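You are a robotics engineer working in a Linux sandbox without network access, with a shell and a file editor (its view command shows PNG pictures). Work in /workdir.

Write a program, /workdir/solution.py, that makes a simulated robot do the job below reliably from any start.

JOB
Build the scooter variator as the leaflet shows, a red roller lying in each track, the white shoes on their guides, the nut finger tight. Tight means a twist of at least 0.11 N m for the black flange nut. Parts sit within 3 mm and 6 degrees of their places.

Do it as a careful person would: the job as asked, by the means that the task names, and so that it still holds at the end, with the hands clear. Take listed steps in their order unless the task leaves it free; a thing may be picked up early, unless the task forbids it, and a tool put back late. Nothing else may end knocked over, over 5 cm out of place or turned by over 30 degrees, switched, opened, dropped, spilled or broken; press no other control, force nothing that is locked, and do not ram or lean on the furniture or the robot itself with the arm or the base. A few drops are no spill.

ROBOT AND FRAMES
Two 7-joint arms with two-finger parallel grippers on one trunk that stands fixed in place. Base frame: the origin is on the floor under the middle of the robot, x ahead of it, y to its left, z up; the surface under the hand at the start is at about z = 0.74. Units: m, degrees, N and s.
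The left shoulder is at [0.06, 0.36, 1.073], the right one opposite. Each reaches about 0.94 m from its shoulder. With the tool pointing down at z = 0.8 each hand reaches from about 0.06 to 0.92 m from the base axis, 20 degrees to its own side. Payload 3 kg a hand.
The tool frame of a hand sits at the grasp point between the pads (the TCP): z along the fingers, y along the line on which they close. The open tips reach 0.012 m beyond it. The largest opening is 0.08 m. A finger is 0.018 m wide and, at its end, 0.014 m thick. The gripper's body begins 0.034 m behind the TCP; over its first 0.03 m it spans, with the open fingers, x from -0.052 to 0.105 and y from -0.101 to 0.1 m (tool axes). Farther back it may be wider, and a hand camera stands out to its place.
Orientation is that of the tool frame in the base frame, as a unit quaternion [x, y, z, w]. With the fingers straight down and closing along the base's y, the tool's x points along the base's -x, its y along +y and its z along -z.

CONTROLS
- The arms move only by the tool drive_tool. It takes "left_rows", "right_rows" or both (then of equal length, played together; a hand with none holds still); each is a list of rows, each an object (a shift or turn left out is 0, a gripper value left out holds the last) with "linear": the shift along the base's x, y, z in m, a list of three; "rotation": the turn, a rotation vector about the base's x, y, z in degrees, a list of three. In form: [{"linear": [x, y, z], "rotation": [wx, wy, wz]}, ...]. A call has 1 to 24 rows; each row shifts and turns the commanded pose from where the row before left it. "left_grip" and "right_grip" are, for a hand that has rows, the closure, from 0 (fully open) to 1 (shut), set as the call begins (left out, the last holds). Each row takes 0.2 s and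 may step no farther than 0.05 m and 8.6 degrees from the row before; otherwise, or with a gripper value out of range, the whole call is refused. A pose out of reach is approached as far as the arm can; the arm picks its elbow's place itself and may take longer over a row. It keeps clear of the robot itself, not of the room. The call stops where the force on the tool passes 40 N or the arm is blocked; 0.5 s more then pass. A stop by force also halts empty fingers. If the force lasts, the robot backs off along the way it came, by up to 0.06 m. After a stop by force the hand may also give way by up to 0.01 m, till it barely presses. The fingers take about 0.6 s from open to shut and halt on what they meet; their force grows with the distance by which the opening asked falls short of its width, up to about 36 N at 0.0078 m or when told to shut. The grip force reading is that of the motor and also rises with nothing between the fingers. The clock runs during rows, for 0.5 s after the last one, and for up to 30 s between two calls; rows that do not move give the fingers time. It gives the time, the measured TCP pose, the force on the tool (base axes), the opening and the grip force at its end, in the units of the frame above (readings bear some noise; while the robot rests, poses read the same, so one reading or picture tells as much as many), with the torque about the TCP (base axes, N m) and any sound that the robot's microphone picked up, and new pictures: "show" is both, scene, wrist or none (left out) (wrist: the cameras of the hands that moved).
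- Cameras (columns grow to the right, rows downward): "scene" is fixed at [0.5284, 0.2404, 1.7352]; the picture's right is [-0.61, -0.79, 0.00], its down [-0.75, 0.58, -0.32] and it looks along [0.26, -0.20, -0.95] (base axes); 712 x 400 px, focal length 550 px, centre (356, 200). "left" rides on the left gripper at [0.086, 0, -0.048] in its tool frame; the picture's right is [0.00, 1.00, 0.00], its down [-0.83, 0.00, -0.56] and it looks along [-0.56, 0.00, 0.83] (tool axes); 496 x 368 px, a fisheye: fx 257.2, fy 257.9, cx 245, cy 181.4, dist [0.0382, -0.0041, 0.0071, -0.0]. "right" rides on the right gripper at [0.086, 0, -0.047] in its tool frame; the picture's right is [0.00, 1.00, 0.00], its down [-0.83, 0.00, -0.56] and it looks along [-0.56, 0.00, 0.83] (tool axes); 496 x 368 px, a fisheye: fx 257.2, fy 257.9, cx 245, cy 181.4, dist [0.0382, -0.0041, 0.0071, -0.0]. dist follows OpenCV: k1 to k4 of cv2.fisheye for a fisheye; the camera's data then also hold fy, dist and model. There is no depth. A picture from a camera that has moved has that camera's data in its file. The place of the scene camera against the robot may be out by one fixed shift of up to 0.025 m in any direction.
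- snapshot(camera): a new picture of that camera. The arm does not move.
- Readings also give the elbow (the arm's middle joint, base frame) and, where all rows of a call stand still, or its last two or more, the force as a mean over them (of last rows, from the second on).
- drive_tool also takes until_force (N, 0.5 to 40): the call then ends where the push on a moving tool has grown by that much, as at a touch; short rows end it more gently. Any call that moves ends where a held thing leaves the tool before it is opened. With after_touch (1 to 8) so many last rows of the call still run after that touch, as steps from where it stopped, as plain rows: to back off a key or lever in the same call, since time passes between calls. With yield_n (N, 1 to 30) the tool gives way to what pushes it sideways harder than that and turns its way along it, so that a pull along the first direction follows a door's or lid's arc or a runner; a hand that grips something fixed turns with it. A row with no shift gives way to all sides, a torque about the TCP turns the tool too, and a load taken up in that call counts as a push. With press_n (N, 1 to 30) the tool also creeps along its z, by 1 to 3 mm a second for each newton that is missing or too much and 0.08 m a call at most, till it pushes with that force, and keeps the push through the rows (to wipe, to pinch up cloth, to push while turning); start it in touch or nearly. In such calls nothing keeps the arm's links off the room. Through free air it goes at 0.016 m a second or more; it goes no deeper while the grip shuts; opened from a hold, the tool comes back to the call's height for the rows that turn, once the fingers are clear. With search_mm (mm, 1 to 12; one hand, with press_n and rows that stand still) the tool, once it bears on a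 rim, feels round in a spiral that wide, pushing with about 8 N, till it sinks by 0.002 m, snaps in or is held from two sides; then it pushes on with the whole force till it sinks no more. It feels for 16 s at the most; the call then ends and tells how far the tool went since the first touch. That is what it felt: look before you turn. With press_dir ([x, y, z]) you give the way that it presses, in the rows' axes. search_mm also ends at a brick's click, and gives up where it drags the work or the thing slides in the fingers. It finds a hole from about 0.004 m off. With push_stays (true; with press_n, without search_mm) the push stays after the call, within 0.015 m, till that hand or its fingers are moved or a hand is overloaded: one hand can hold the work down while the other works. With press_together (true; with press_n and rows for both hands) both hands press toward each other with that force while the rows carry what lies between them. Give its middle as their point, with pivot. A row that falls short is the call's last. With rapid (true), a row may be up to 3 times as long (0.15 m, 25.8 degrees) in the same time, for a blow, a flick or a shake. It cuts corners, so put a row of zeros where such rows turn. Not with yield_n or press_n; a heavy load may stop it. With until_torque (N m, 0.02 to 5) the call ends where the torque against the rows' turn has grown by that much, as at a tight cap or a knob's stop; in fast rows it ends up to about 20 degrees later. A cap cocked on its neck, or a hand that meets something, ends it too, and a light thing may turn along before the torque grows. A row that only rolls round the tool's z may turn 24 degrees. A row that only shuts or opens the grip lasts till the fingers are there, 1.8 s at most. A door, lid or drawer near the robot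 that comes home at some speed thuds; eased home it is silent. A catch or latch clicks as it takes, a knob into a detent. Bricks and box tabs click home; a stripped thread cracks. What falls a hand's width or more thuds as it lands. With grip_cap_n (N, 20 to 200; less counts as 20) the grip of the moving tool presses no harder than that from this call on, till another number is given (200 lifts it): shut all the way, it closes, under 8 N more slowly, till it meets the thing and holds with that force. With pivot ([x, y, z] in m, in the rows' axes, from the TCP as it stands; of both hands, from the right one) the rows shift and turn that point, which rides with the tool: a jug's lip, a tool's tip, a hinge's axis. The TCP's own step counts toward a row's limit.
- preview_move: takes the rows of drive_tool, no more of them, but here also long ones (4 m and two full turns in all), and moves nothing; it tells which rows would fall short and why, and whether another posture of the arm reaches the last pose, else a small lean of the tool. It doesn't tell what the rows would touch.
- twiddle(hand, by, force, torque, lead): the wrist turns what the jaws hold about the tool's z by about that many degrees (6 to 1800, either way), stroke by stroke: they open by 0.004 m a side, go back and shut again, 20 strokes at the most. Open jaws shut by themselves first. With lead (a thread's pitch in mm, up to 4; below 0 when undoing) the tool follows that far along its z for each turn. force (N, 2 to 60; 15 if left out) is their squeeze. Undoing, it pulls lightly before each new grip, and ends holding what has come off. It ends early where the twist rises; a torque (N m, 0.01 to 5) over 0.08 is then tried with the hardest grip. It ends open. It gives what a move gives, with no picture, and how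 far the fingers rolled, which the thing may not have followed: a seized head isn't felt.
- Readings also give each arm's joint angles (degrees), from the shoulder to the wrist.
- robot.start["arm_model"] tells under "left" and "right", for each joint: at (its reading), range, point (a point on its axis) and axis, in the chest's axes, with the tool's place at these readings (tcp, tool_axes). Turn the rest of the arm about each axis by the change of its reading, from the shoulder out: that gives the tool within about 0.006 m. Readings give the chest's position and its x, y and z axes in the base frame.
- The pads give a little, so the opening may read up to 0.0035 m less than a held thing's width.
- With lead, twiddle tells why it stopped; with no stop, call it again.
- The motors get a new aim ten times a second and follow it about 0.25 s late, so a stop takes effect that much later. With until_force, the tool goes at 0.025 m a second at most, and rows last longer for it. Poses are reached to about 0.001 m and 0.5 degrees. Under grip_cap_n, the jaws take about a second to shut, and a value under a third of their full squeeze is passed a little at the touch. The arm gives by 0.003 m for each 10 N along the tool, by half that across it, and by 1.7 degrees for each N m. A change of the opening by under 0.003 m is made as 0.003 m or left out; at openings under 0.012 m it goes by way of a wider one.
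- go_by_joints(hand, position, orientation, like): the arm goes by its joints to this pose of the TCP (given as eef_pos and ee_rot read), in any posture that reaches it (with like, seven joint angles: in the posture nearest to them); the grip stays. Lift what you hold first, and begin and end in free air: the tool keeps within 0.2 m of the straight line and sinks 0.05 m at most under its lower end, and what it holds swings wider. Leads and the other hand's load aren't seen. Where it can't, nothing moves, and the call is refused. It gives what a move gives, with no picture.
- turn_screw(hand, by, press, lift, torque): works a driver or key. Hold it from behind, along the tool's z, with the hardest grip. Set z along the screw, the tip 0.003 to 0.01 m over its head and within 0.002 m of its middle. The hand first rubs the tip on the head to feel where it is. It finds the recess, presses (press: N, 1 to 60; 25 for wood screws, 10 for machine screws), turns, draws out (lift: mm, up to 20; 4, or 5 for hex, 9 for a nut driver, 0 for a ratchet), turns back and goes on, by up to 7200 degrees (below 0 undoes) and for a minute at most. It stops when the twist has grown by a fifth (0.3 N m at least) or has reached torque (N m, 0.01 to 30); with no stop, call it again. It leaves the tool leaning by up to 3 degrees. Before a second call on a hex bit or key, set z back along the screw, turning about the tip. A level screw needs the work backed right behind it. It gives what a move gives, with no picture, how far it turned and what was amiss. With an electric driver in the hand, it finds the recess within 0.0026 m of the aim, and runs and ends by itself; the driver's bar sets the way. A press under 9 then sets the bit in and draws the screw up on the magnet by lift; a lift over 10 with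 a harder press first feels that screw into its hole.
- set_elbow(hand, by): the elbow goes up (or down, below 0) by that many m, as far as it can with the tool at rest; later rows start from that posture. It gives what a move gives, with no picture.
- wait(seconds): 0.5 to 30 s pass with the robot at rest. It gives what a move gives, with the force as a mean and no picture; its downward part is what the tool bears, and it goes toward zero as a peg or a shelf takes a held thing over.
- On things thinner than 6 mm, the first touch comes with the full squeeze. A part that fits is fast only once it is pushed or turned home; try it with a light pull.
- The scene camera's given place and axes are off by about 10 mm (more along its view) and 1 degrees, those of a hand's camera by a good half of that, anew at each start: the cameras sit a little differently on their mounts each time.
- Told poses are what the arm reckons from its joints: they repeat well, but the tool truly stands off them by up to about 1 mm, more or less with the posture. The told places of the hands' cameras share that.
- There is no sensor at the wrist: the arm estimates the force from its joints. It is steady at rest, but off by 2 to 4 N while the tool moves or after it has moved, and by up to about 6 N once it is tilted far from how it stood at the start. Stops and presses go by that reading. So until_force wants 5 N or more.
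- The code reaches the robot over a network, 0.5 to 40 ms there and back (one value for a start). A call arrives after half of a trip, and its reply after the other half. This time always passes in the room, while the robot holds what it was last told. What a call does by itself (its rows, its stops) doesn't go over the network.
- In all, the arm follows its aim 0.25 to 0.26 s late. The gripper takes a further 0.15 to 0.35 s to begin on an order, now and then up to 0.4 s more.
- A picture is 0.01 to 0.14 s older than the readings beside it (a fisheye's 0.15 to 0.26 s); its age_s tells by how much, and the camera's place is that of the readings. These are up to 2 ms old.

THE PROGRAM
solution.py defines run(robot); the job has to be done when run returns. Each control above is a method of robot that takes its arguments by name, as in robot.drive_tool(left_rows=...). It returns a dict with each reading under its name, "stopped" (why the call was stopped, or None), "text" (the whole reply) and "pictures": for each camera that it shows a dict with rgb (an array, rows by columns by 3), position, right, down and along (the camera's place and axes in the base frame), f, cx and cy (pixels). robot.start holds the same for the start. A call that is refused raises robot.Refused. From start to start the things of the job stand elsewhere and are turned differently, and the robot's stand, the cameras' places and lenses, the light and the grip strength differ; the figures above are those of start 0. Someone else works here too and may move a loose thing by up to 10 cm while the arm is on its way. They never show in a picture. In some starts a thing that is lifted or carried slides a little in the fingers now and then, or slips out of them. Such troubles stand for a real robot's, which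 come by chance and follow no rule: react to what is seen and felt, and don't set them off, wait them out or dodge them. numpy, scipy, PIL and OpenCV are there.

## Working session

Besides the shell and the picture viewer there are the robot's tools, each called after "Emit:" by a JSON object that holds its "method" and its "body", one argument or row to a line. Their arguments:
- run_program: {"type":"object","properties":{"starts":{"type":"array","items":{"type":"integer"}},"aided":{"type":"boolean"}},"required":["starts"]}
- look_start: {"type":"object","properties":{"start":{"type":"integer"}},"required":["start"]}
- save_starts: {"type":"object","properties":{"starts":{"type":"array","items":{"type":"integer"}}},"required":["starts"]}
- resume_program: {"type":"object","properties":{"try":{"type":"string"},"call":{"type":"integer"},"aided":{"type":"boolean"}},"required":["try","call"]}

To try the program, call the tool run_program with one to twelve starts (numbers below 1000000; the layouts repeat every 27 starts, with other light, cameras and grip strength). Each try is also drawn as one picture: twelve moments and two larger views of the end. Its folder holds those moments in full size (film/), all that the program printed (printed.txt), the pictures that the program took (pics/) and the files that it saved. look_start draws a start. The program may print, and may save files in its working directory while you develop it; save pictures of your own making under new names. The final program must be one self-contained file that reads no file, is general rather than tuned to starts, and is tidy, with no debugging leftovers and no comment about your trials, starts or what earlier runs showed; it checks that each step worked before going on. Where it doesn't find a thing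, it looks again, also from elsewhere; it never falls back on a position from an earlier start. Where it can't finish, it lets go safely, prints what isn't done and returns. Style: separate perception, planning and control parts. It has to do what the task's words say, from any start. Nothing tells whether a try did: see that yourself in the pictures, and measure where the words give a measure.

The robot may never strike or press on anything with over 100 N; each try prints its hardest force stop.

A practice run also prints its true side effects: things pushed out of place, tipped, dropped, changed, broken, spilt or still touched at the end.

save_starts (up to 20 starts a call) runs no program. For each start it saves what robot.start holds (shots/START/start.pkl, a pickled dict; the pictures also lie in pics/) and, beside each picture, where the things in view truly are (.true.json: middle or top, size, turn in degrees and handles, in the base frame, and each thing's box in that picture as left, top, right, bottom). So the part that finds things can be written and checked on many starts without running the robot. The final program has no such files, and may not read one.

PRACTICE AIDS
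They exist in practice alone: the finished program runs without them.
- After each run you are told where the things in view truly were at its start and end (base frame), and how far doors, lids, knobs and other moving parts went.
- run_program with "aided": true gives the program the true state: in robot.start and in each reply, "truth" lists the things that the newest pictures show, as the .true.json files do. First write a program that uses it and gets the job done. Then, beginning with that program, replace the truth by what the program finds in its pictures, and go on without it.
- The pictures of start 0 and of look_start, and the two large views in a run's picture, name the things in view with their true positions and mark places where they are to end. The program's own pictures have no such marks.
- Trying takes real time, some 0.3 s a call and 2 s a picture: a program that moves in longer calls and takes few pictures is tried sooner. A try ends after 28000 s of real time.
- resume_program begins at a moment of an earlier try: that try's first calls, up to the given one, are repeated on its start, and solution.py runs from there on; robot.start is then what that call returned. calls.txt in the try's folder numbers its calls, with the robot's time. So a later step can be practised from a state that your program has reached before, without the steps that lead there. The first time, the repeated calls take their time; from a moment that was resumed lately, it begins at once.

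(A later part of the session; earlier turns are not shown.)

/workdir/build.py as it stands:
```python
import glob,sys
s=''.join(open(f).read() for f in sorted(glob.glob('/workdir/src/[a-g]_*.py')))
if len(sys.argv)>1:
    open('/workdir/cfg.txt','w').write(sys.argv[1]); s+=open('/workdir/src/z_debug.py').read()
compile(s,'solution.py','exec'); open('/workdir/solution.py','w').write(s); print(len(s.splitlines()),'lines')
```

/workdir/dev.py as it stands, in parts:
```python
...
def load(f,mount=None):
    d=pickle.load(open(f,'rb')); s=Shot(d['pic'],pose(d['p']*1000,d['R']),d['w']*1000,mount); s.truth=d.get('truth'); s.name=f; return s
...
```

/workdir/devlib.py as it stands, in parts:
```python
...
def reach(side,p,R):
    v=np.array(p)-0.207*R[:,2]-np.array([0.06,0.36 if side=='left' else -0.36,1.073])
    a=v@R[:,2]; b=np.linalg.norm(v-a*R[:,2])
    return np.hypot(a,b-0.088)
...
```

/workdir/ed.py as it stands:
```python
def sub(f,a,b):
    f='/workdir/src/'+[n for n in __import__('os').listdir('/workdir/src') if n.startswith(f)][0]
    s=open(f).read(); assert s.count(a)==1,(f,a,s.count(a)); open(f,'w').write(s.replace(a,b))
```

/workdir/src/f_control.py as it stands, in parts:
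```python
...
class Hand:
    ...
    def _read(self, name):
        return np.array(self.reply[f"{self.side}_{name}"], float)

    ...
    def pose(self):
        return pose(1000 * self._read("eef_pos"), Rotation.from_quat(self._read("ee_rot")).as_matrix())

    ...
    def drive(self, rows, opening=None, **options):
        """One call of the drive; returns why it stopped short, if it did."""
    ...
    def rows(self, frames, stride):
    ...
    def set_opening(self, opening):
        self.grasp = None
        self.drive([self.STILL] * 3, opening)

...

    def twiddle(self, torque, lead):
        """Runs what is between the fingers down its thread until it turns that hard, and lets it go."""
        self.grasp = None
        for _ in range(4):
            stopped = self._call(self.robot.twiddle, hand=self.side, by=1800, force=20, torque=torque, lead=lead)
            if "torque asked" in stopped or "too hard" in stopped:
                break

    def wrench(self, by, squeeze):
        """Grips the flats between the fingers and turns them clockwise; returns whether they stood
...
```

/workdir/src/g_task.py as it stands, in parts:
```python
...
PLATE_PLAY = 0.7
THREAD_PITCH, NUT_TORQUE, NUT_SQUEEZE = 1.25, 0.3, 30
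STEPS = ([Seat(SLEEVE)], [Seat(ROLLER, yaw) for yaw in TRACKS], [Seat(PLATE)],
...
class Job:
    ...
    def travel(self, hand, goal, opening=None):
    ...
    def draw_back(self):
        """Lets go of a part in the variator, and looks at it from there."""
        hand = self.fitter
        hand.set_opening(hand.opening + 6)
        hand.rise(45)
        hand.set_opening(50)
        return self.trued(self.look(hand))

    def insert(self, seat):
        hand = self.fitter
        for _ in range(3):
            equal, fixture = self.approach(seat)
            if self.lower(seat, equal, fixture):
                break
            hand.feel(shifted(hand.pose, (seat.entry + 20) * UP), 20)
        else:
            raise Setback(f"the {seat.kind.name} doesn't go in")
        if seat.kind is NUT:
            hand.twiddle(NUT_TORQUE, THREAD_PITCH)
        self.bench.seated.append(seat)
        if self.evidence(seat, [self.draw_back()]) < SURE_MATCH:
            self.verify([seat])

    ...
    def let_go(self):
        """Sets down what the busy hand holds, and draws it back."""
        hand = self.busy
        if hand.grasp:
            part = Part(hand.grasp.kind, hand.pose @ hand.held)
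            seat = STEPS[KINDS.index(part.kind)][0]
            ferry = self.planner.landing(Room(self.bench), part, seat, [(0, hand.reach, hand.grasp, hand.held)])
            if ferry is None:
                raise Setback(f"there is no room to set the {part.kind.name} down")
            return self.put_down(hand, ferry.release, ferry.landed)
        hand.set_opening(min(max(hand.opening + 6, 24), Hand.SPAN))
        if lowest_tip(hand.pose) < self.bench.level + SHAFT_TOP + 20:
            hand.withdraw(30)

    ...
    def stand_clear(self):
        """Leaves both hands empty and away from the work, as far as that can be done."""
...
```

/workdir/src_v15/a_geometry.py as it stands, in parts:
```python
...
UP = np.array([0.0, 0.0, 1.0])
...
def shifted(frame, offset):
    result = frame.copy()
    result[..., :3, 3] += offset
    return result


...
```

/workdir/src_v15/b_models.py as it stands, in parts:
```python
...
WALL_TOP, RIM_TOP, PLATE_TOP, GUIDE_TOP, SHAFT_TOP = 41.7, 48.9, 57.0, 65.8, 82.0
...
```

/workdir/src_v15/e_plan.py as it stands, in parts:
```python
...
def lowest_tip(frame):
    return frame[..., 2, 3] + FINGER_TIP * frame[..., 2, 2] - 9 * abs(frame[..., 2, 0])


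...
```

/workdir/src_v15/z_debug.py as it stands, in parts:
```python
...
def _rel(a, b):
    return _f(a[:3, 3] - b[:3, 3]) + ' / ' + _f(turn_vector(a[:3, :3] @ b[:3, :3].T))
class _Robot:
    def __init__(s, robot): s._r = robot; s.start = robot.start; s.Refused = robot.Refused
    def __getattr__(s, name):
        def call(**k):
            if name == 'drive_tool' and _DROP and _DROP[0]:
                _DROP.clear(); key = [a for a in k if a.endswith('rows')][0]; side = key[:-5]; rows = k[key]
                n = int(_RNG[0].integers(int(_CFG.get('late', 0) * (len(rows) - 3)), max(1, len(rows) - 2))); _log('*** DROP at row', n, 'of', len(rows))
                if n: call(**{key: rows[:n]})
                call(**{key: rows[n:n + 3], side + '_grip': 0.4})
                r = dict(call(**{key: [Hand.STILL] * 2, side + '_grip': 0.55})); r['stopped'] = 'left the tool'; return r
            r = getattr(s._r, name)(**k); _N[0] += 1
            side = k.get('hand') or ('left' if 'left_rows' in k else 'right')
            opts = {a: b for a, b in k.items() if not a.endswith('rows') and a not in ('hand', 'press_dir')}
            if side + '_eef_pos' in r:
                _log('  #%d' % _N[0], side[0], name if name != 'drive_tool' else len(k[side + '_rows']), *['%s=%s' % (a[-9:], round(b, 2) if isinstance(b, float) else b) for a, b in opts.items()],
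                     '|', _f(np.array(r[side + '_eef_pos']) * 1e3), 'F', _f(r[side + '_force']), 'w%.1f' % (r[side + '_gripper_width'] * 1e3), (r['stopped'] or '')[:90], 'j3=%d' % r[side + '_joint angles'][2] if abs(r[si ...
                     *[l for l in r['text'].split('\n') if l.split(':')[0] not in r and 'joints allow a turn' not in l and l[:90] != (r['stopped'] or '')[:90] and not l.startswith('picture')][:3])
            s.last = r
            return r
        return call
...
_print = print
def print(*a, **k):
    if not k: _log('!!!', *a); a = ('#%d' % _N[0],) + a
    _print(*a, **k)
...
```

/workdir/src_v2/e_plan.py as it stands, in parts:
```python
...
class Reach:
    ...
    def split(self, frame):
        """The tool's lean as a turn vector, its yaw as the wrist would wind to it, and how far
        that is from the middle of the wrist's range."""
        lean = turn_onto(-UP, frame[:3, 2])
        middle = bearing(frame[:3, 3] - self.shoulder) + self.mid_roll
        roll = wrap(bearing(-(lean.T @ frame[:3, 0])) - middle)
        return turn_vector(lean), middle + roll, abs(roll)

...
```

Emit:
{"method": "resume_program", "body": {
  "try": "065_start24",
  "call": 353
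}}

```text
start 24: the program crashed; ended at 838 s after 2 calls; force stops 0; side effects: none; picture: runs/068_start24/film.png
truly, at the start (base frame, m): pulley sleeve middle [0.629, -0.018, 0.761], turned -96.0 degrees; ramp plate middle [0.866, -0.118, 0.747], turned -92.0 degrees; red roller weight middle [0.755, 0.38, 0.757], turned -90.0 degrees; red roller weight middle [0.755, 0.33, 0.757], turned -90.0 degrees; red roller weight middle [0.755, 0.28, 0.757], turned -90.0 degrees; red roller weight middle [0.855, 0.38, 0.757], turned -90.0 degrees; red roller weight middle [0.855, 0.33, 0.757], turned -90.0 degrees; red roller weight middle [0.855, 0.28, 0.757], turned -90.0 degrees; white guide shoe middle [0.651, -0.066, 0.749], turned -3.0 degrees; white guide shoe middle [0.674, -0.15, 0.749], turned -39.0 degrees; white guide shoe middle [0.717, -0.154, 0.749], turned 19.0 degrees; black flange nut middle [0.831, -0.249, 0.746], turned -128.0 degrees; black damper rubber middle [0.685, -0.492, 0.754], turned -90.0 degrees; black damper rubber middle [0.81, -0.492, 0.754], turned -90.0 degrees
truly, at the end (base frame, m): ramp plate middle [0.785, 0.06, 0.801], turned 30.0 degrees; white guide shoe middle [0.825, 0.06, 0.799], turned 0.0 degrees; white guide shoe middle [0.765, 0.094, 0.799], turned 120.0 degrees; white guide shoe middle [0.765, 0.025, 0.799], turned -120.0 degrees; black flange nut middle [0.785, 0.06, 0.815], turned 66.0 degrees; leaflet middle [1.064, 0.018, 0.873], turned -96.0 degrees; black damper rubber middle [0.685, -0.492, 0.754], turned -90.0 degrees; black damper rubber middle [0.685, -0.577, 0.754], turned -90.0 degrees; black damper rubber middle [0.81, -0.492, 0.754], turned -90.0 degrees; black damper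 rubber middle [0.81, -0.577, 0.754], turned -90.0 degrees
roll 175 wound True [  -8.4   89.3   89.9   51.8  -89.5   90.3 -208.9]
Traceback (most recent call last):
  File "solution.py", line 2506, in run
    try: hook(job)
         ~~~~^^^^^
  File "<string>", line 6, in hook
  File "solution.py", line 2432, in new
    r = old(*a, **k)
  File "solution.py", line 1947, in travel
    self.park(hand)
    ~~~~~~~~~^^^^^^
  File "solution.py", line 1936, in park
    hand.unwind(goal, BENCH_LEVEL + 220)
    ~~~~~~~~~~~^^^^^^^^^^^^^^^^^^^^^^^^^
  File "solution.py", line 1834, in unwind
    raise Setback(f"the {self.side} hand doesn't get up into free air")
<run_path>.Setback: the left hand doesn't get up into free air
```

Emit:
{"method": "resume_program", "body": {
  "try": "065_start24",
  "call": 349
}}

```text
start 24: the program crashed; ended at 834 s after 3 calls; force stops 0; side effects: none; picture: runs/069_start24/film.png
truly, at the start (base frame, m): pulley sleeve middle [0.629, -0.018, 0.761], turned -96.0 degrees; ramp plate middle [0.866, -0.118, 0.747], turned -92.0 degrees; red roller weight middle [0.755, 0.38, 0.757], turned -90.0 degrees; red roller weight middle [0.755, 0.33, 0.757], turned -90.0 degrees; red roller weight middle [0.755, 0.28, 0.757], turned -90.0 degrees; red roller weight middle [0.855, 0.38, 0.757], turned -90.0 degrees; red roller weight middle [0.855, 0.33, 0.757], turned -90.0 degrees; red roller weight middle [0.855, 0.28, 0.757], turned -90.0 degrees; white guide shoe middle [0.651, -0.066, 0.749], turned -3.0 degrees; white guide shoe middle [0.674, -0.15, 0.749], turned -39.0 degrees; white guide shoe middle [0.717, -0.154, 0.749], turned 19.0 degrees; black flange nut middle [0.831, -0.249, 0.746], turned -128.0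 degrees; black damper rubber middle [0.685, -0.492, 0.754], turned -90.0 degrees; black damper rubber middle [0.81, -0.492, 0.754], turned -90.0 degrees
truly, at the end (base frame, m): pulley sleeve middle [0.785, 0.06, 0.773], turned -126.0 degrees; ramp plate middle [0.785, 0.06, 0.801], turned 30.0 degrees; red roller weight middle [0.807, 0.073, 0.778], turned -150.0 degrees; red roller weight middle [0.763, 0.074, 0.778], turned -30.0 degrees; red roller weight middle [0.786, 0.086, 0.778], turned -90.0 degrees; red roller weight middle [0.807, 0.047, 0.778], turned -30.0 degrees; red roller weight middle [0.785, 0.034, 0.778], turned -90.0 degrees; red roller weight middle [0.762, 0.047, 0.778], turned 30.0 degrees; white guide shoe middle [0.825, 0.06, 0.799], turned 0.0 degrees; white guide shoe middle [0.765, 0.094, 0.799], turned 120.0 degrees; white guide shoe middle [0.765, 0.025, 0.799], turned -120.0 degrees; black flange nut middle [0.785, 0.06, 0.815], turned 66.0 degrees; leaflet middle [1.064, 0.018, 0.873], turned -96.0 degrees; black damper rubber middle [0.685, -0.492, 0.754], turned -90.0 degrees; black damper rubber middle [0.685, -0.577, 0.754], turned -90.0 degrees; black damper rubber middle [0.81, -0.492, 0.754], turned -90.0 degrees
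roll 175 wound True [  -6.5   83.9   71.4   51.4  -73.5   79.6 -210. ]
Traceback (most recent call last):
  File "solution.py", line 2506, in run
    try: hook(job)
         ~~~~^^^^^
  File "<string>", line 6, in hook
  File "solution.py", line 2432, in new
    r = old(*a, **k)
  File "solution.py", line 1947, in travel
    self.park(hand)
    ~~~~~~~~~^^^^^^
  File "solution.py", line 1936, in park
    hand.unwind(goal, BENCH_LEVEL + 220)
    ~~~~~~~~~~~^^^^^^^^^^^^^^^^^^^^^^^^^
  File "solution.py", line 1834, in unwind
    raise Setback(f"the {self.side} hand doesn't get up into free air")
<run_path>.Setback: the left hand doesn't get up into free air
```

```bash
cd /workdir; python - <<'E'
import pickle
st=pickle.load(open('shots/21/start.pkl','rb'))
for s in ('left','right'):
    m=st['arm_model'][s]; print({k:(v if k!='joints' else v[-1]) for k,v in m.items()} if isinstance(m,dict) else m)
print(list(st.keys()))
E
grep -h -A1 twiddle runs/063_start13[5-8]/log.txt | cut -c1-230 | head -24
```

```text
{'at': [-49.55, -17.97, 0.57, 146.79, 0.24, 51.22, -49.14], 'range': [[-164.0, 164.0], [-99.0, 99.0], [-164.0, 164.0], [6.0, 174.0], [-164.0, 164.0], [-33.0, 179.0], [-209.0, 119.0]], 'point': [[0.06, 0.36, 0.0], [0.06, 0.36, 0.0], [-0.0033, 0.2858, 0.3006], [0.0483, 0.345, 0.326], [0.2781, 0.6102, 0.1496], [0.2781, 0.6102, 0.1496], [0.3356, 0.6767, 0.0425]], 'axis': [[0.0, 0.0, -1.0], [-0.7609, 0.6488, 0.0], [0.2002, 0.2348, -0.9512], [-0.7547, 0.656, 0.0031], [-0.5096, -0.5892, 0.6269], [-0.7564, 0.6541, -0.0001], [0.0004, 0.0007, 1.0]], 'slides': [False, False, False, False, False, False, False], 'tcp': [0.3355, 0.6766, -0.0575], 'tool_axes': [[-1.0, -0.0001, 0.0004], [-0.0001, 1.0, -0.0007], [-0.0004, -0.0007, -1.0]]}
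{'at': [18.93, 4.11, 4.57, 108.16, -0.36, 67.76, 23.61], 'range': [[-164.0, 164.0], [-99.0, 99.0], [-164.0, 164.0], [6.0, 174.0], [-164.0, 164.0], [-33.0, 179.0], [-209.0, 119.0]], 'point': [[0.06, -0.36, 0.0], [0.06, -0.36, 0.0], [0.0814, -0.3527, 0.3152], [0.1569, -0.3198, 0.3093], [0.5113, -0.1654, 0.2402], [0.5113, -0.1654, 0.2402], [0.5919, -0.1301, 0.1332]], 'axis': [[0.0, 0.0, 1.0], [-0.3244, 0.9459, 0.0], [0.0678, 0.0232, 0.9974], [-0.3986, 0.9171, 0.0057], [0.848, 0.3709, -0.3787], [-0.4007, 0.9162, -0.0001], [-0.0003, -0.0002, -1.0]], 'slides': [False, False, False, False, False, False, False], 'tcp': [0.5919, -0.1301, 0.0332], 'tool_axes': [[-1.0, -0.0003, 0.0003], [-0.0003, 1.0, -0.0002], [-0.0003, -0.0002, -1.0]]}
['stopped', 'text', 'clock', 'left_eef_pos', 'left_ee_rot', 'left_force', 'left_moment', 'left_gripper_width', 'left_gripper_force', 'left_joint angles', 'left_elbow', 'right_eef_pos', 'right_ee_rot', 'right_force', 'right_moment', 'right_gripper_width', 'right_gripper_force', 'right_joint angles', 'right_elbow', 'chest position', 'chest axes', 'pictures', 'arm_model']
  #366 l twiddle by=1800 force=20 torque=0.3 lead=1.25 | 784.9 60.7 827.0 F 1.3 -1.5 0.3 w27.7  
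  #367 l twiddle by=1800 force=20 torque=0.3 lead=1.25 | 785.0 60.9 822.5 F 0.5 -1.5 0.9 w27.1  
  #368 l twiddle by=1800 force=20 torque=0.3 lead=1.25 | 784.9 60.8 822.3 F 0.4 -1.5 -1.0 w30.7  
  #369 l twiddle by=1800 force=20 torque=0.3 lead=1.25 | 784.9 59.9 823.3 F 1.3 -2.4 -0.8 w30.4 the twist at the wrist rose to the torque asked for 
  #370 l 3 left_grip=0.55 | 784.9 59.9 823.3 F 1.4 -2.4 -0.8 w36.6  
--
  #383 l twiddle by=1800 force=20 torque=0.3 lead=1.25 | 784.6 59.2 830.5 F -0.2 0.3 0.0 w26.7  
  #384 l twiddle by=1800 force=20 torque=0.3 lead=1.25 | 784.5 59.3 829.2 F 0.0 -0.5 -1.6 w27.4  
  #385 l twiddle by=1800 force=20 torque=0.3 lead=1.25 | 784.4 58.7 829.0 F 0.6 0.2 -1.5 w27.0 the twist at the wrist rose to the torque asked for 
  #386 l 3 left_grip=0.59 | 784.4 58.7 829.0 F 0.6 0.2 -1.5 w33.0  
--
  #407 l twiddle by=1800 force=20 torque=0.3 lead=1.25 | 784.9 60.0 829.1 F 0.5 -0.9 -0.5 w26.6  
  #408 l twiddle by=1800 force=20 torque=0.3 lead=1.25 | 785.6 59.7 827.2 F 0.3 0.5 -0.5 w26.6  
  #409 l twiddle by=1800 force=20 torque=0.3 lead=1.25 | 784.8 60.5 826.9 F -0.2 0.1 0.0 w27.4 the twist at the wrist rose to the torque asked for 
  #410 l 3 left_grip=0.58 | 784.8 60.5 826.9 F -0.2 0.2 0.3 w33.4  
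--
  #343 l twiddle by=1800 force=20 torque=0.3 lead=1.25 | 785.4 60.9 829.5 F 0.6 1.2 1.7 w26.6  
  #344 l twiddle by=1800 force=20 torque=0.3 lead=1.25 | 785.1 60.8 826.4 F 2.2 2.0 1.3 w27.8  
  #345 l twiddle by=1800 force=20 torque=0.3 lead=1.25 | 785.5 60.1 825.8 F 1.1 0.5 1.1 w27.4 the twist at the wrist rose to the torque asked for 
  #346 l 3 left_grip=0.58 | 785.5 60.1 825.8 F 1.1 0.6 1.1 w33.7  
```

```bash
cd /workdir; python - <<'E'
from ed import sub
sub('f','''        self.mount = self.wood = None
''','''        model = robot.start["arm_model"][side]
        self.wrist_middle = np.mean(model["range"][-1])
        self.wrist_sense = np.sign(np.dot(model["axis"][-1], model["tool_axes"][2]))
        self.mount = self.wood = None
''')
sub('f','''    def unwind(self, frame, level):
        """Climbs to about a level, and from there goes to a pose by the joints, into the posture with the elbow up."""
        self.drive(self.rows([shifted(self.pose, max(0, level - self.pose[2, 3]) * UP)], 20))
''','''    def ease_wrist(self, climb=0):
        """Turns the fingers about their length until the wrist is well off its stops, and climbs meanwhile."""
        off = self._read("joint angles")[-1] - self.wrist_middle
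        roll = self.wrist_sense * (np.clip(off, -120, 120) - off) * self.pose[:3, 2]
        if climb or roll.any():
            self.drive([{"linear": [0, 0, climb / 10000], "rotation": (roll / 10).tolist()}] * 10)

    def unwind(self, frame, level):
        """Climbs to about a level, and from there goes to a pose by the joints, into the posture with the elbow up."""
        self.ease_wrist(max(0, level - self.pose[2, 3]))
''')
sub('f','''                break

    def wrench''','''                break
        self.ease_wrist()

    def wrench''')
E
cat > hook11.py <<'E'
def hook(job):
    hand = job.fitter
    _print('roll %.0f wound %s' % (hand.reach.roll(hand.pose), hand.is_wound), hand._read('joint angles'), hand.pose[:3, 3])
    if hand.pose[2, 3] < 835:
        hand.ease_wrist(); _print('roll %.0f wound %s' % (hand.reach.roll(hand.pose), hand.is_wound), hand._read('joint angles'), hand.pose[:3, 3])
        job.draw_back()
    else: job.let_go()
    for post in job.posts:
        job.travel(hand, post, 80); _print(_rel(hand.pose, post), hand._read('joint angles'))
    job.stand_clear(); _print(hand.pose[:3, 3], job.helper.pose[:3, 3])
    raise SystemExit
E
sed -i 's/^class _Robot:/class _Robot:/; s/def __init__(s, robot): s._r = robot; s.start = robot.start; /def __init__(s, robot): s._r = robot; s.start = dict(robot.start); s.start.setdefault("arm_model", _pk.load(open("\/workdir\/shots\/21\/start.pkl", "rb"))["arm_model"]); /' src/z_debug.py
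python build.py "{'hook':'hook11.py','cp':'runs/063_start135/cp332.pkl'}"
```

```text
2522 lines
```

Emit:
{"method": "resume_program", "body": {
  "try": "065_start24",
  "call": 349
}}

```text
start 24: the program ran to its end; ended at 849 s after 8 calls; force stops 0; side effects: none; picture: runs/070_start24/film.png
truly, at the start (base frame, m): pulley sleeve middle [0.629, -0.018, 0.761], turned -96.0 degrees; ramp plate middle [0.866, -0.118, 0.747], turned -92.0 degrees; red roller weight middle [0.755, 0.38, 0.757], turned -90.0 degrees; red roller weight middle [0.755, 0.33, 0.757], turned -90.0 degrees; red roller weight middle [0.755, 0.28, 0.757], turned -90.0 degrees; red roller weight middle [0.855, 0.38, 0.757], turned -90.0 degrees; red roller weight middle [0.855, 0.33, 0.757], turned -90.0 degrees; red roller weight middle [0.855, 0.28, 0.757], turned -90.0 degrees; white guide shoe middle [0.651, -0.066, 0.749], turned -3.0 degrees; white guide shoe middle [0.674, -0.15, 0.749], turned -39.0 degrees; white guide shoe middle [0.717, -0.154, 0.749], turned 19.0 degrees; black flange nut middle [0.831, -0.249, 0.746], turned -128.0 degrees; black damper rubber middle [0.685, -0.492, 0.754], turned -90.0 degrees; black damper rubber middle [0.81, -0.492, 0.754], turned -90.0 degrees
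truly, at the end (base frame, m): ramp plate middle [0.785, 0.06, 0.801], turned 30.0 degrees; white guide shoe middle [0.825, 0.06, 0.799], turned 0.0 degrees; white guide shoe middle [0.765, 0.094, 0.799], turned 120.0 degrees; white guide shoe middle [0.765, 0.025, 0.799], turned -120.0 degrees; black flange nut middle [0.785, 0.06, 0.816], turned 124.0 degrees; black damper rubber middle [0.685, -0.492, 0.754], turned -90.0 degrees; black damper rubber middle [0.685, -0.577, 0.754], turned -90.0 degrees; black damper rubber middle [0.81, -0.492, 0.754], turned -90.0 degrees; black damper rubber middle [0.81, -0.577, 0.754], turned -90.0 degrees
roll 175 wound True [  -6.5   83.9   71.4   51.4  -73.5   79.6 -210. ] [784.6  60.8 826.9]
roll -139 wound False [  -5.7   82.1   67.8   51.3  -69.5   78.2 -165.1] [784.8  60.3 827.2]
-0.3 0.5 0.7 / -0.3 -0.2 0.0 [  7.5  69.3  51.7  58.6 -81.7  86.5 -61.6]
0.2 -0.8 -0.3 / -0.0 0.2 0.2 [ -5.   76.3  64.7  52.7 -63.2  79.4 -37.8]
[ 499.8  419.6 1003. ] [ 500.1 -419.4 1002.7]
```

Emit:
{"method": "resume_program", "body": {
  "try": "065_start24",
  "call": 353
}}

```text
start 24: the program ran to its end; ended at 856 s after 7 calls; force stops 0; side effects: none; picture: runs/071_start24/film.png
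truly, at the start (base frame, m): pulley sleeve middle [0.629, -0.018, 0.761], turned -96.0 degrees; ramp plate middle [0.866, -0.118, 0.747], turned -92.0 degrees; red roller weight middle [0.755, 0.38, 0.757], turned -90.0 degrees; red roller weight middle [0.755, 0.33, 0.757], turned -90.0 degrees; red roller weight middle [0.755, 0.28, 0.757], turned -90.0 degrees; red roller weight middle [0.855, 0.38, 0.757], turned -90.0 degrees; red roller weight middle [0.855, 0.33, 0.757], turned -90.0 degrees; red roller weight middle [0.855, 0.28, 0.757], turned -90.0 degrees; white guide shoe middle [0.651, -0.066, 0.749], turned -3.0 degrees; white guide shoe middle [0.674, -0.15, 0.749], turned -39.0 degrees; white guide shoe middle [0.717, -0.154, 0.749], turned 19.0 degrees; black flange nut middle [0.831, -0.249, 0.746], turned -128.0 degrees; black damper rubber middle [0.685, -0.492, 0.754], turned -90.0 degrees; black damper rubber middle [0.81, -0.492, 0.754], turned -90.0 degrees
truly, at the end (base frame, m): ramp plate middle [0.785, 0.06, 0.801], turned 30.0 degrees; white guide shoe middle [0.825, 0.06, 0.799], turned 0.0 degrees; white guide shoe middle [0.765, 0.094, 0.799], turned 120.0 degrees; white guide shoe middle [0.765, 0.025, 0.799], turned -120.0 degrees; black flange nut middle [0.785, 0.06, 0.815], turned 66.0 degrees; black damper rubber middle [0.685, -0.492, 0.754], turned -90.0 degrees; black damper rubber middle [0.685, -0.577, 0.754], turned -90.0 degrees; black damper rubber middle [0.81, -0.492, 0.754], turned -90.0 degrees; black damper rubber middle [0.81, -0.577, 0.754], turned -90.0 degrees
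roll 175 wound True [  -8.4   89.3   89.9   51.8  -89.5   90.3 -208.9] [784.5  60.8 872.1]
-0.9 -1.7 0.5 / 0.3 0.1 -0.5 [ 25.1  59.1  14.7  59.5 -49.6  72.8 -67.5]
0.1 0.8 -0.2 / -0.2 -0.0 -0.0 [  9.7  61.1  24.7  56.3 -23.3  66.8 -48.2]
[ 500.4  420.3 1003.1] [ 500.  -419.6 1002.8]
```

```bash
cd /workdir; head -3 runs/070_start24/log.txt | cut -c1-250; grep -h " twiddle " runs/05[5-9]*/log.txt runs/063*/log.txt | sed -E 's/.* w([0-9]+)\.[0-9] */\1 /' | cut -c1-120 | sed -E 's/ +$//' | sort | uniq -c | sort -k2 -n | head -50; cat > solution.py <<'E'
def run(robot):
    s=robot.start
    print([l for l in s['text'].split('\n') if not l.startswith(('right','chest'))])
E
```

```text
  #333 l 10 | 784.8 60.3 827.2 F 4.7 -2.7 -1.5 w16.5  
  #334 l 3 left_grip=0.72 | 784.8 60.3 827.3 F 1.6 0.6 -1.3 w22.4  
  #335 l 3 | 784.7 60.9 871.6 F 1.6 1.3 0.2 w22.4  
      1 26 the twist at the wrist rose to the torque asked for
     31 26
     10 27
     16 27 the twist at the wrist rose to the torque asked for
      1 29 the twist at the wrist rose to the torque asked for
      1 30
      3 30 the twist at the wrist rose to the torque asked for
```

Emit:
{"method": "resume_program", "body": {
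  "try": "065_start24",
  "call": 349
}}

```text
start 24: the program ran to its end; ended at 830 s after 0 calls; force stops 0; side effects: va nut is still touched; picture: runs/072_start24/film.png
truly, at the start (base frame, m): pulley sleeve middle [0.629, -0.018, 0.761], turned -96.0 degrees; ramp plate middle [0.866, -0.118, 0.747], turned -92.0 degrees; red roller weight middle [0.755, 0.38, 0.757], turned -90.0 degrees; red roller weight middle [0.755, 0.33, 0.757], turned -90.0 degrees; red roller weight middle [0.755, 0.28, 0.757], turned -90.0 degrees; red roller weight middle [0.855, 0.38, 0.757], turned -90.0 degrees; red roller weight middle [0.855, 0.33, 0.757], turned -90.0 degrees; red roller weight middle [0.855, 0.28, 0.757], turned -90.0 degrees; white guide shoe middle [0.651, -0.066, 0.749], turned -3.0 degrees; white guide shoe middle [0.674, -0.15, 0.749], turned -39.0 degrees; white guide shoe middle [0.717, -0.154, 0.749], turned 19.0 degrees; black flange nut middle [0.831, -0.249, 0.746], turned -128.0 degrees; black damper rubber middle [0.685, -0.492, 0.754], turned -90.0 degrees; black damper rubber middle [0.81, -0.492, 0.754], turned -90.0 degrees
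truly, at the end (base frame, m): ramp plate middle [0.785, 0.06, 0.801], turned 30.0 degrees; white guide shoe middle [0.825, 0.06, 0.799], turned 0.0 degrees; white guide shoe middle [0.765, 0.094, 0.799], turned 120.0 degrees; white guide shoe middle [0.765, 0.025, 0.799], turned -120.0 degrees; black flange nut middle [0.785, 0.06, 0.815], turned 66.0 degrees; leaflet middle [1.064, 0.018, 0.873], turned -96.0 degrees; black damper rubber middle [0.685, -0.492, 0.754], turned -90.0 degrees; black damper rubber middle [0.685, -0.577, 0.754], turned -90.0 degrees; black damper rubber middle [0.81, -0.492, 0.754], turned -90.0 degrees; black damper rubber middle [0.81, -0.577, 0.754], turned -90.0 degrees
['clock: 830.4', 'left_eef_pos: [0.7846, 0.0608, 0.8269]', 'left_ee_rot: [0.807, -0.59, 0.0, -0.001]', 'left_force: [2.6, 3.9, 1.0]', 'left_moment: [-0.66, 0.14, 0.03]', 'left_gripper_width: 0.018', 'left_gripper_force: 17.6', 'left_joint angles: [-6.5, 83.9, 71.4, 51.4, -73.5, 79.6, -210.0]', 'left_elbow: [0.384, 0.318, 1.0801]', 'fingers rolled: 2.0', 'strokes: 5', 'stopped: the arm has no room for the strokes']
```

```bash
cd /workdir; python - <<'E'
from ed import sub
sub('f','''    def twiddle(self, torque, lead):
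        """Runs what is between the fingers down its thread until it turns that hard, and lets it go."""
''','''    def twiddle(self, torque, lead, clear):
        """Runs what is between the fingers down its thread until it turns that hard, and opens them clear of it.
        The strokes can end with the wrist at its stop and the fingers still shut."""
''')
sub('f','''            if "torque asked" in stopped or "too hard" in stopped:
                break
        self.ease_wrist()
''','''            self.set_opening(clear)
            self.ease_wrist()
            if "torque asked" in stopped or "too hard" in stopped:
                break
''')
sub('g','''THREAD_PITCH, NUT_TORQUE, NUT_SQUEEZE = 1.25, 0.3, 30''','''THREAD_PITCH, NUT_TORQUE, NUT_SQUEEZE, NUT_CLEARANCE = 1.25, 0.3, 30, 31''')
s=open('src/g_task.py').read(); print(s.count('hand.twiddle(NUT_TORQUE, THREAD_PITCH)')); open('src/g_task.py','w').write(s.replace('hand.twiddle(NUT_TORQUE, THREAD_PITCH)','hand.twiddle(NUT_TORQUE, THREAD_PITCH, NUT_CLEARANCE)'))
sub('g','''        if lowest_tip(hand.pose) < self.bench.level + SHAFT_TOP + 20:
''','''        if lowest_tip(hand.pose) < self.bench.level + SHAFT_TOP + 20 and not hand.fell_short:
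''')
E
cat > hook11.py <<'E'
def hook(job):
    hand = job.fitter
    def show(t): _print(t, 'roll %.0f wound %s w %.1f' % (hand.reach.roll(hand.pose), hand.is_wound, hand.opening), hand._read('joint angles'), hand.pose[:3, 3])
    show('begin'); hand.set_opening(NUT_CLEARANCE); hand.ease_wrist(); show('eased')
    hand.twiddle(NUT_TORQUE, THREAD_PITCH, NUT_CLEARANCE); show('twiddled')
    job.draw_back()
    for post in job.posts:
        job.travel(hand, post, 80); _print(_rel(hand.pose, post), hand._read('joint angles'))
    job.stand_clear(); _print(hand.pose[:3, 3], job.helper.pose[:3, 3])
    raise SystemExit
E
python build.py "{'hook':'hook11.py','cp':'runs/063_start135/cp332.pkl'}"
```

```text
2
2524 lines
```

Emit:
{"method": "resume_program", "body": {
  "try": "065_start24",
  "call": 349
}}

```text
start 24: the program ran to its end; ended at 887 s after 11 calls; force stops 0; side effects: none; picture: runs/073_start24/film.png
truly, at the start (base frame, m): pulley sleeve middle [0.629, -0.018, 0.761], turned -96.0 degrees; ramp plate middle [0.866, -0.118, 0.747], turned -92.0 degrees; red roller weight middle [0.755, 0.38, 0.757], turned -90.0 degrees; red roller weight middle [0.755, 0.33, 0.757], turned -90.0 degrees; red roller weight middle [0.755, 0.28, 0.757], turned -90.0 degrees; red roller weight middle [0.855, 0.38, 0.757], turned -90.0 degrees; red roller weight middle [0.855, 0.33, 0.757], turned -90.0 degrees; red roller weight middle [0.855, 0.28, 0.757], turned -90.0 degrees; white guide shoe middle [0.651, -0.066, 0.749], turned -3.0 degrees; white guide shoe middle [0.674, -0.15, 0.749], turned -39.0 degrees; white guide shoe middle [0.717, -0.154, 0.749], turned 19.0 degrees; black flange nut middle [0.831, -0.249, 0.746],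 turned -128.0 degrees; black damper rubber middle [0.685, -0.492, 0.754], turned -90.0 degrees; black damper rubber middle [0.81, -0.492, 0.754], turned -90.0 degrees
truly, at the end (base frame, m): ramp plate middle [0.785, 0.06, 0.801], turned 29.0 degrees; white guide shoe middle [0.825, 0.06, 0.799], turned 0.0 degrees; white guide shoe middle [0.765, 0.094, 0.799], turned 119.0 degrees; white guide shoe middle [0.764, 0.025, 0.799], turned -121.0 degrees; black flange nut middle [0.785, 0.06, 0.815], turned 65.0 degrees; black damper rubber middle [0.685, -0.492, 0.754], turned -90.0 degrees; black damper rubber middle [0.685, -0.577, 0.754], turned -90.0 degrees; black damper rubber middle [0.81, -0.492, 0.754], turned -90.0 degrees; black damper rubber middle [0.81, -0.577, 0.754], turned -90.0 degrees
begin roll 175 wound True w 18.0 [  -6.5   83.9   71.4   51.4  -73.5   79.6 -210. ] [784.6  60.8 826.9]
eased roll -140 wound False w 30.9 [  -6.3   82.1   68.1   52.1  -70.    77.9 -165. ] [784.3  60.8 827. ]
twiddled roll -56 wound False w 30.4 [  3.7  69.3  37.1  53.4 -37.7  67.2 -87.9] [784.6  59.6 827.5]
-0.2 -0.4 -0.0 / -0.2 -0.1 -0.2 [ 20.9  60.1  22.   59.5 -55.6  74.7 -65.6]
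-0.5 -0.1 -0.8 / 0.3 0.4 0.2 [  6.7  63.4  31.6  54.8 -30.2  69.2 -45.8]
[ 499.3  420.5 1004.3] [ 500.1 -419.4 1002.7]
```

```bash
cd /workdir; cat > solution.py <<'E'
def run(robot):
    s=robot.start
    print([l for l in s['text'].split('\n') if not l.startswith(('right','chest'))])
E
```

```text
(no output)
```

Emit:
{"method": "resume_program", "body": {
  "try": "065_start24",
  "call": 348
}}

```text
start 24: the program ran to its end; ended at 802 s after 0 calls; force stops 0; side effects: va nut is still touched; picture: runs/074_start24/film.png
truly, at the start (base frame, m): pulley sleeve middle [0.629, -0.018, 0.761], turned -96.0 degrees; ramp plate middle [0.866, -0.118, 0.747], turned -92.0 degrees; red roller weight middle [0.755, 0.38, 0.757], turned -90.0 degrees; red roller weight middle [0.755, 0.33, 0.757], turned -90.0 degrees; red roller weight middle [0.755, 0.28, 0.757], turned -90.0 degrees; red roller weight middle [0.855, 0.38, 0.757], turned -90.0 degrees; red roller weight middle [0.855, 0.33, 0.757], turned -90.0 degrees; red roller weight middle [0.855, 0.28, 0.757], turned -90.0 degrees; white guide shoe middle [0.651, -0.066, 0.749], turned -3.0 degrees; white guide shoe middle [0.674, -0.15, 0.749], turned -39.0 degrees; white guide shoe middle [0.717, -0.154, 0.749], turned 19.0 degrees; black flange nut middle [0.831, -0.249, 0.746], turned -128.0 degrees; black damper rubber middle [0.685, -0.492, 0.754], turned -90.0 degrees; black damper rubber middle [0.81, -0.492, 0.754], turned -90.0 degrees
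truly, at the end (base frame, m): pulley sleeve middle [0.785, 0.06, 0.773], turned -126.0 degrees; ramp plate middle [0.785, 0.06, 0.801], turned 30.0 degrees; red roller weight middle [0.807, 0.073, 0.778], turned -150.0 degrees; red roller weight middle [0.763, 0.074, 0.778], turned -30.0 degrees; red roller weight middle [0.786, 0.086, 0.778], turned -90.0 degrees; red roller weight middle [0.807, 0.047, 0.778], turned -30.0 degrees; red roller weight middle [0.785, 0.034, 0.778], turned -90.0 degrees; red roller weight middle [0.762, 0.047, 0.778], turned 30.0 degrees; white guide shoe middle [0.825, 0.06, 0.799], turned -1.0 degrees; white guide shoe middle [0.765, 0.094, 0.799], turned 119.0 degrees; white guide shoe middle [0.765, 0.025, 0.799], turned -120.0 degrees; black flange nut middle [0.785, 0.06, 0.815], turned 66.0 degrees; leaflet middle [1.064, 0.018, 0.873], turned -96.0 degrees; black damper rubber middle [0.685, -0.492, 0.754], turned -90.0 degrees; black damper rubber middle [0.685, -0.577, 0.754], turned -90.0 degrees; black damper rubber middle [0.81, -0.492, 0.754], turned -90.0 degrees
['clock: 802.0', 'left_eef_pos: [0.7847, 0.0607, 0.8269]', 'left_ee_rot: [0.809, -0.588, -0.001, 0.0]', 'left_force: [2.7, 3.8, 1.1]', 'left_moment: [-0.61, 0.11, 0.05]', 'left_gripper_width: 0.018', 'left_gripper_force: 17.8', 'left_joint angles: [-6.2, 83.1, 69.7, 51.3, -71.6, 78.9, -210.0]', 'left_elbow: [0.384, 0.317, 1.0831]', 'fingers rolled: 240.0', 'strokes: 7', 'stopped: the arm has no room for the strokes']
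```

```bash
cd /workdir; rm -rf src_v16; cp -r src src_v16; python build.py "{}"
```

```text
2524 lines
```

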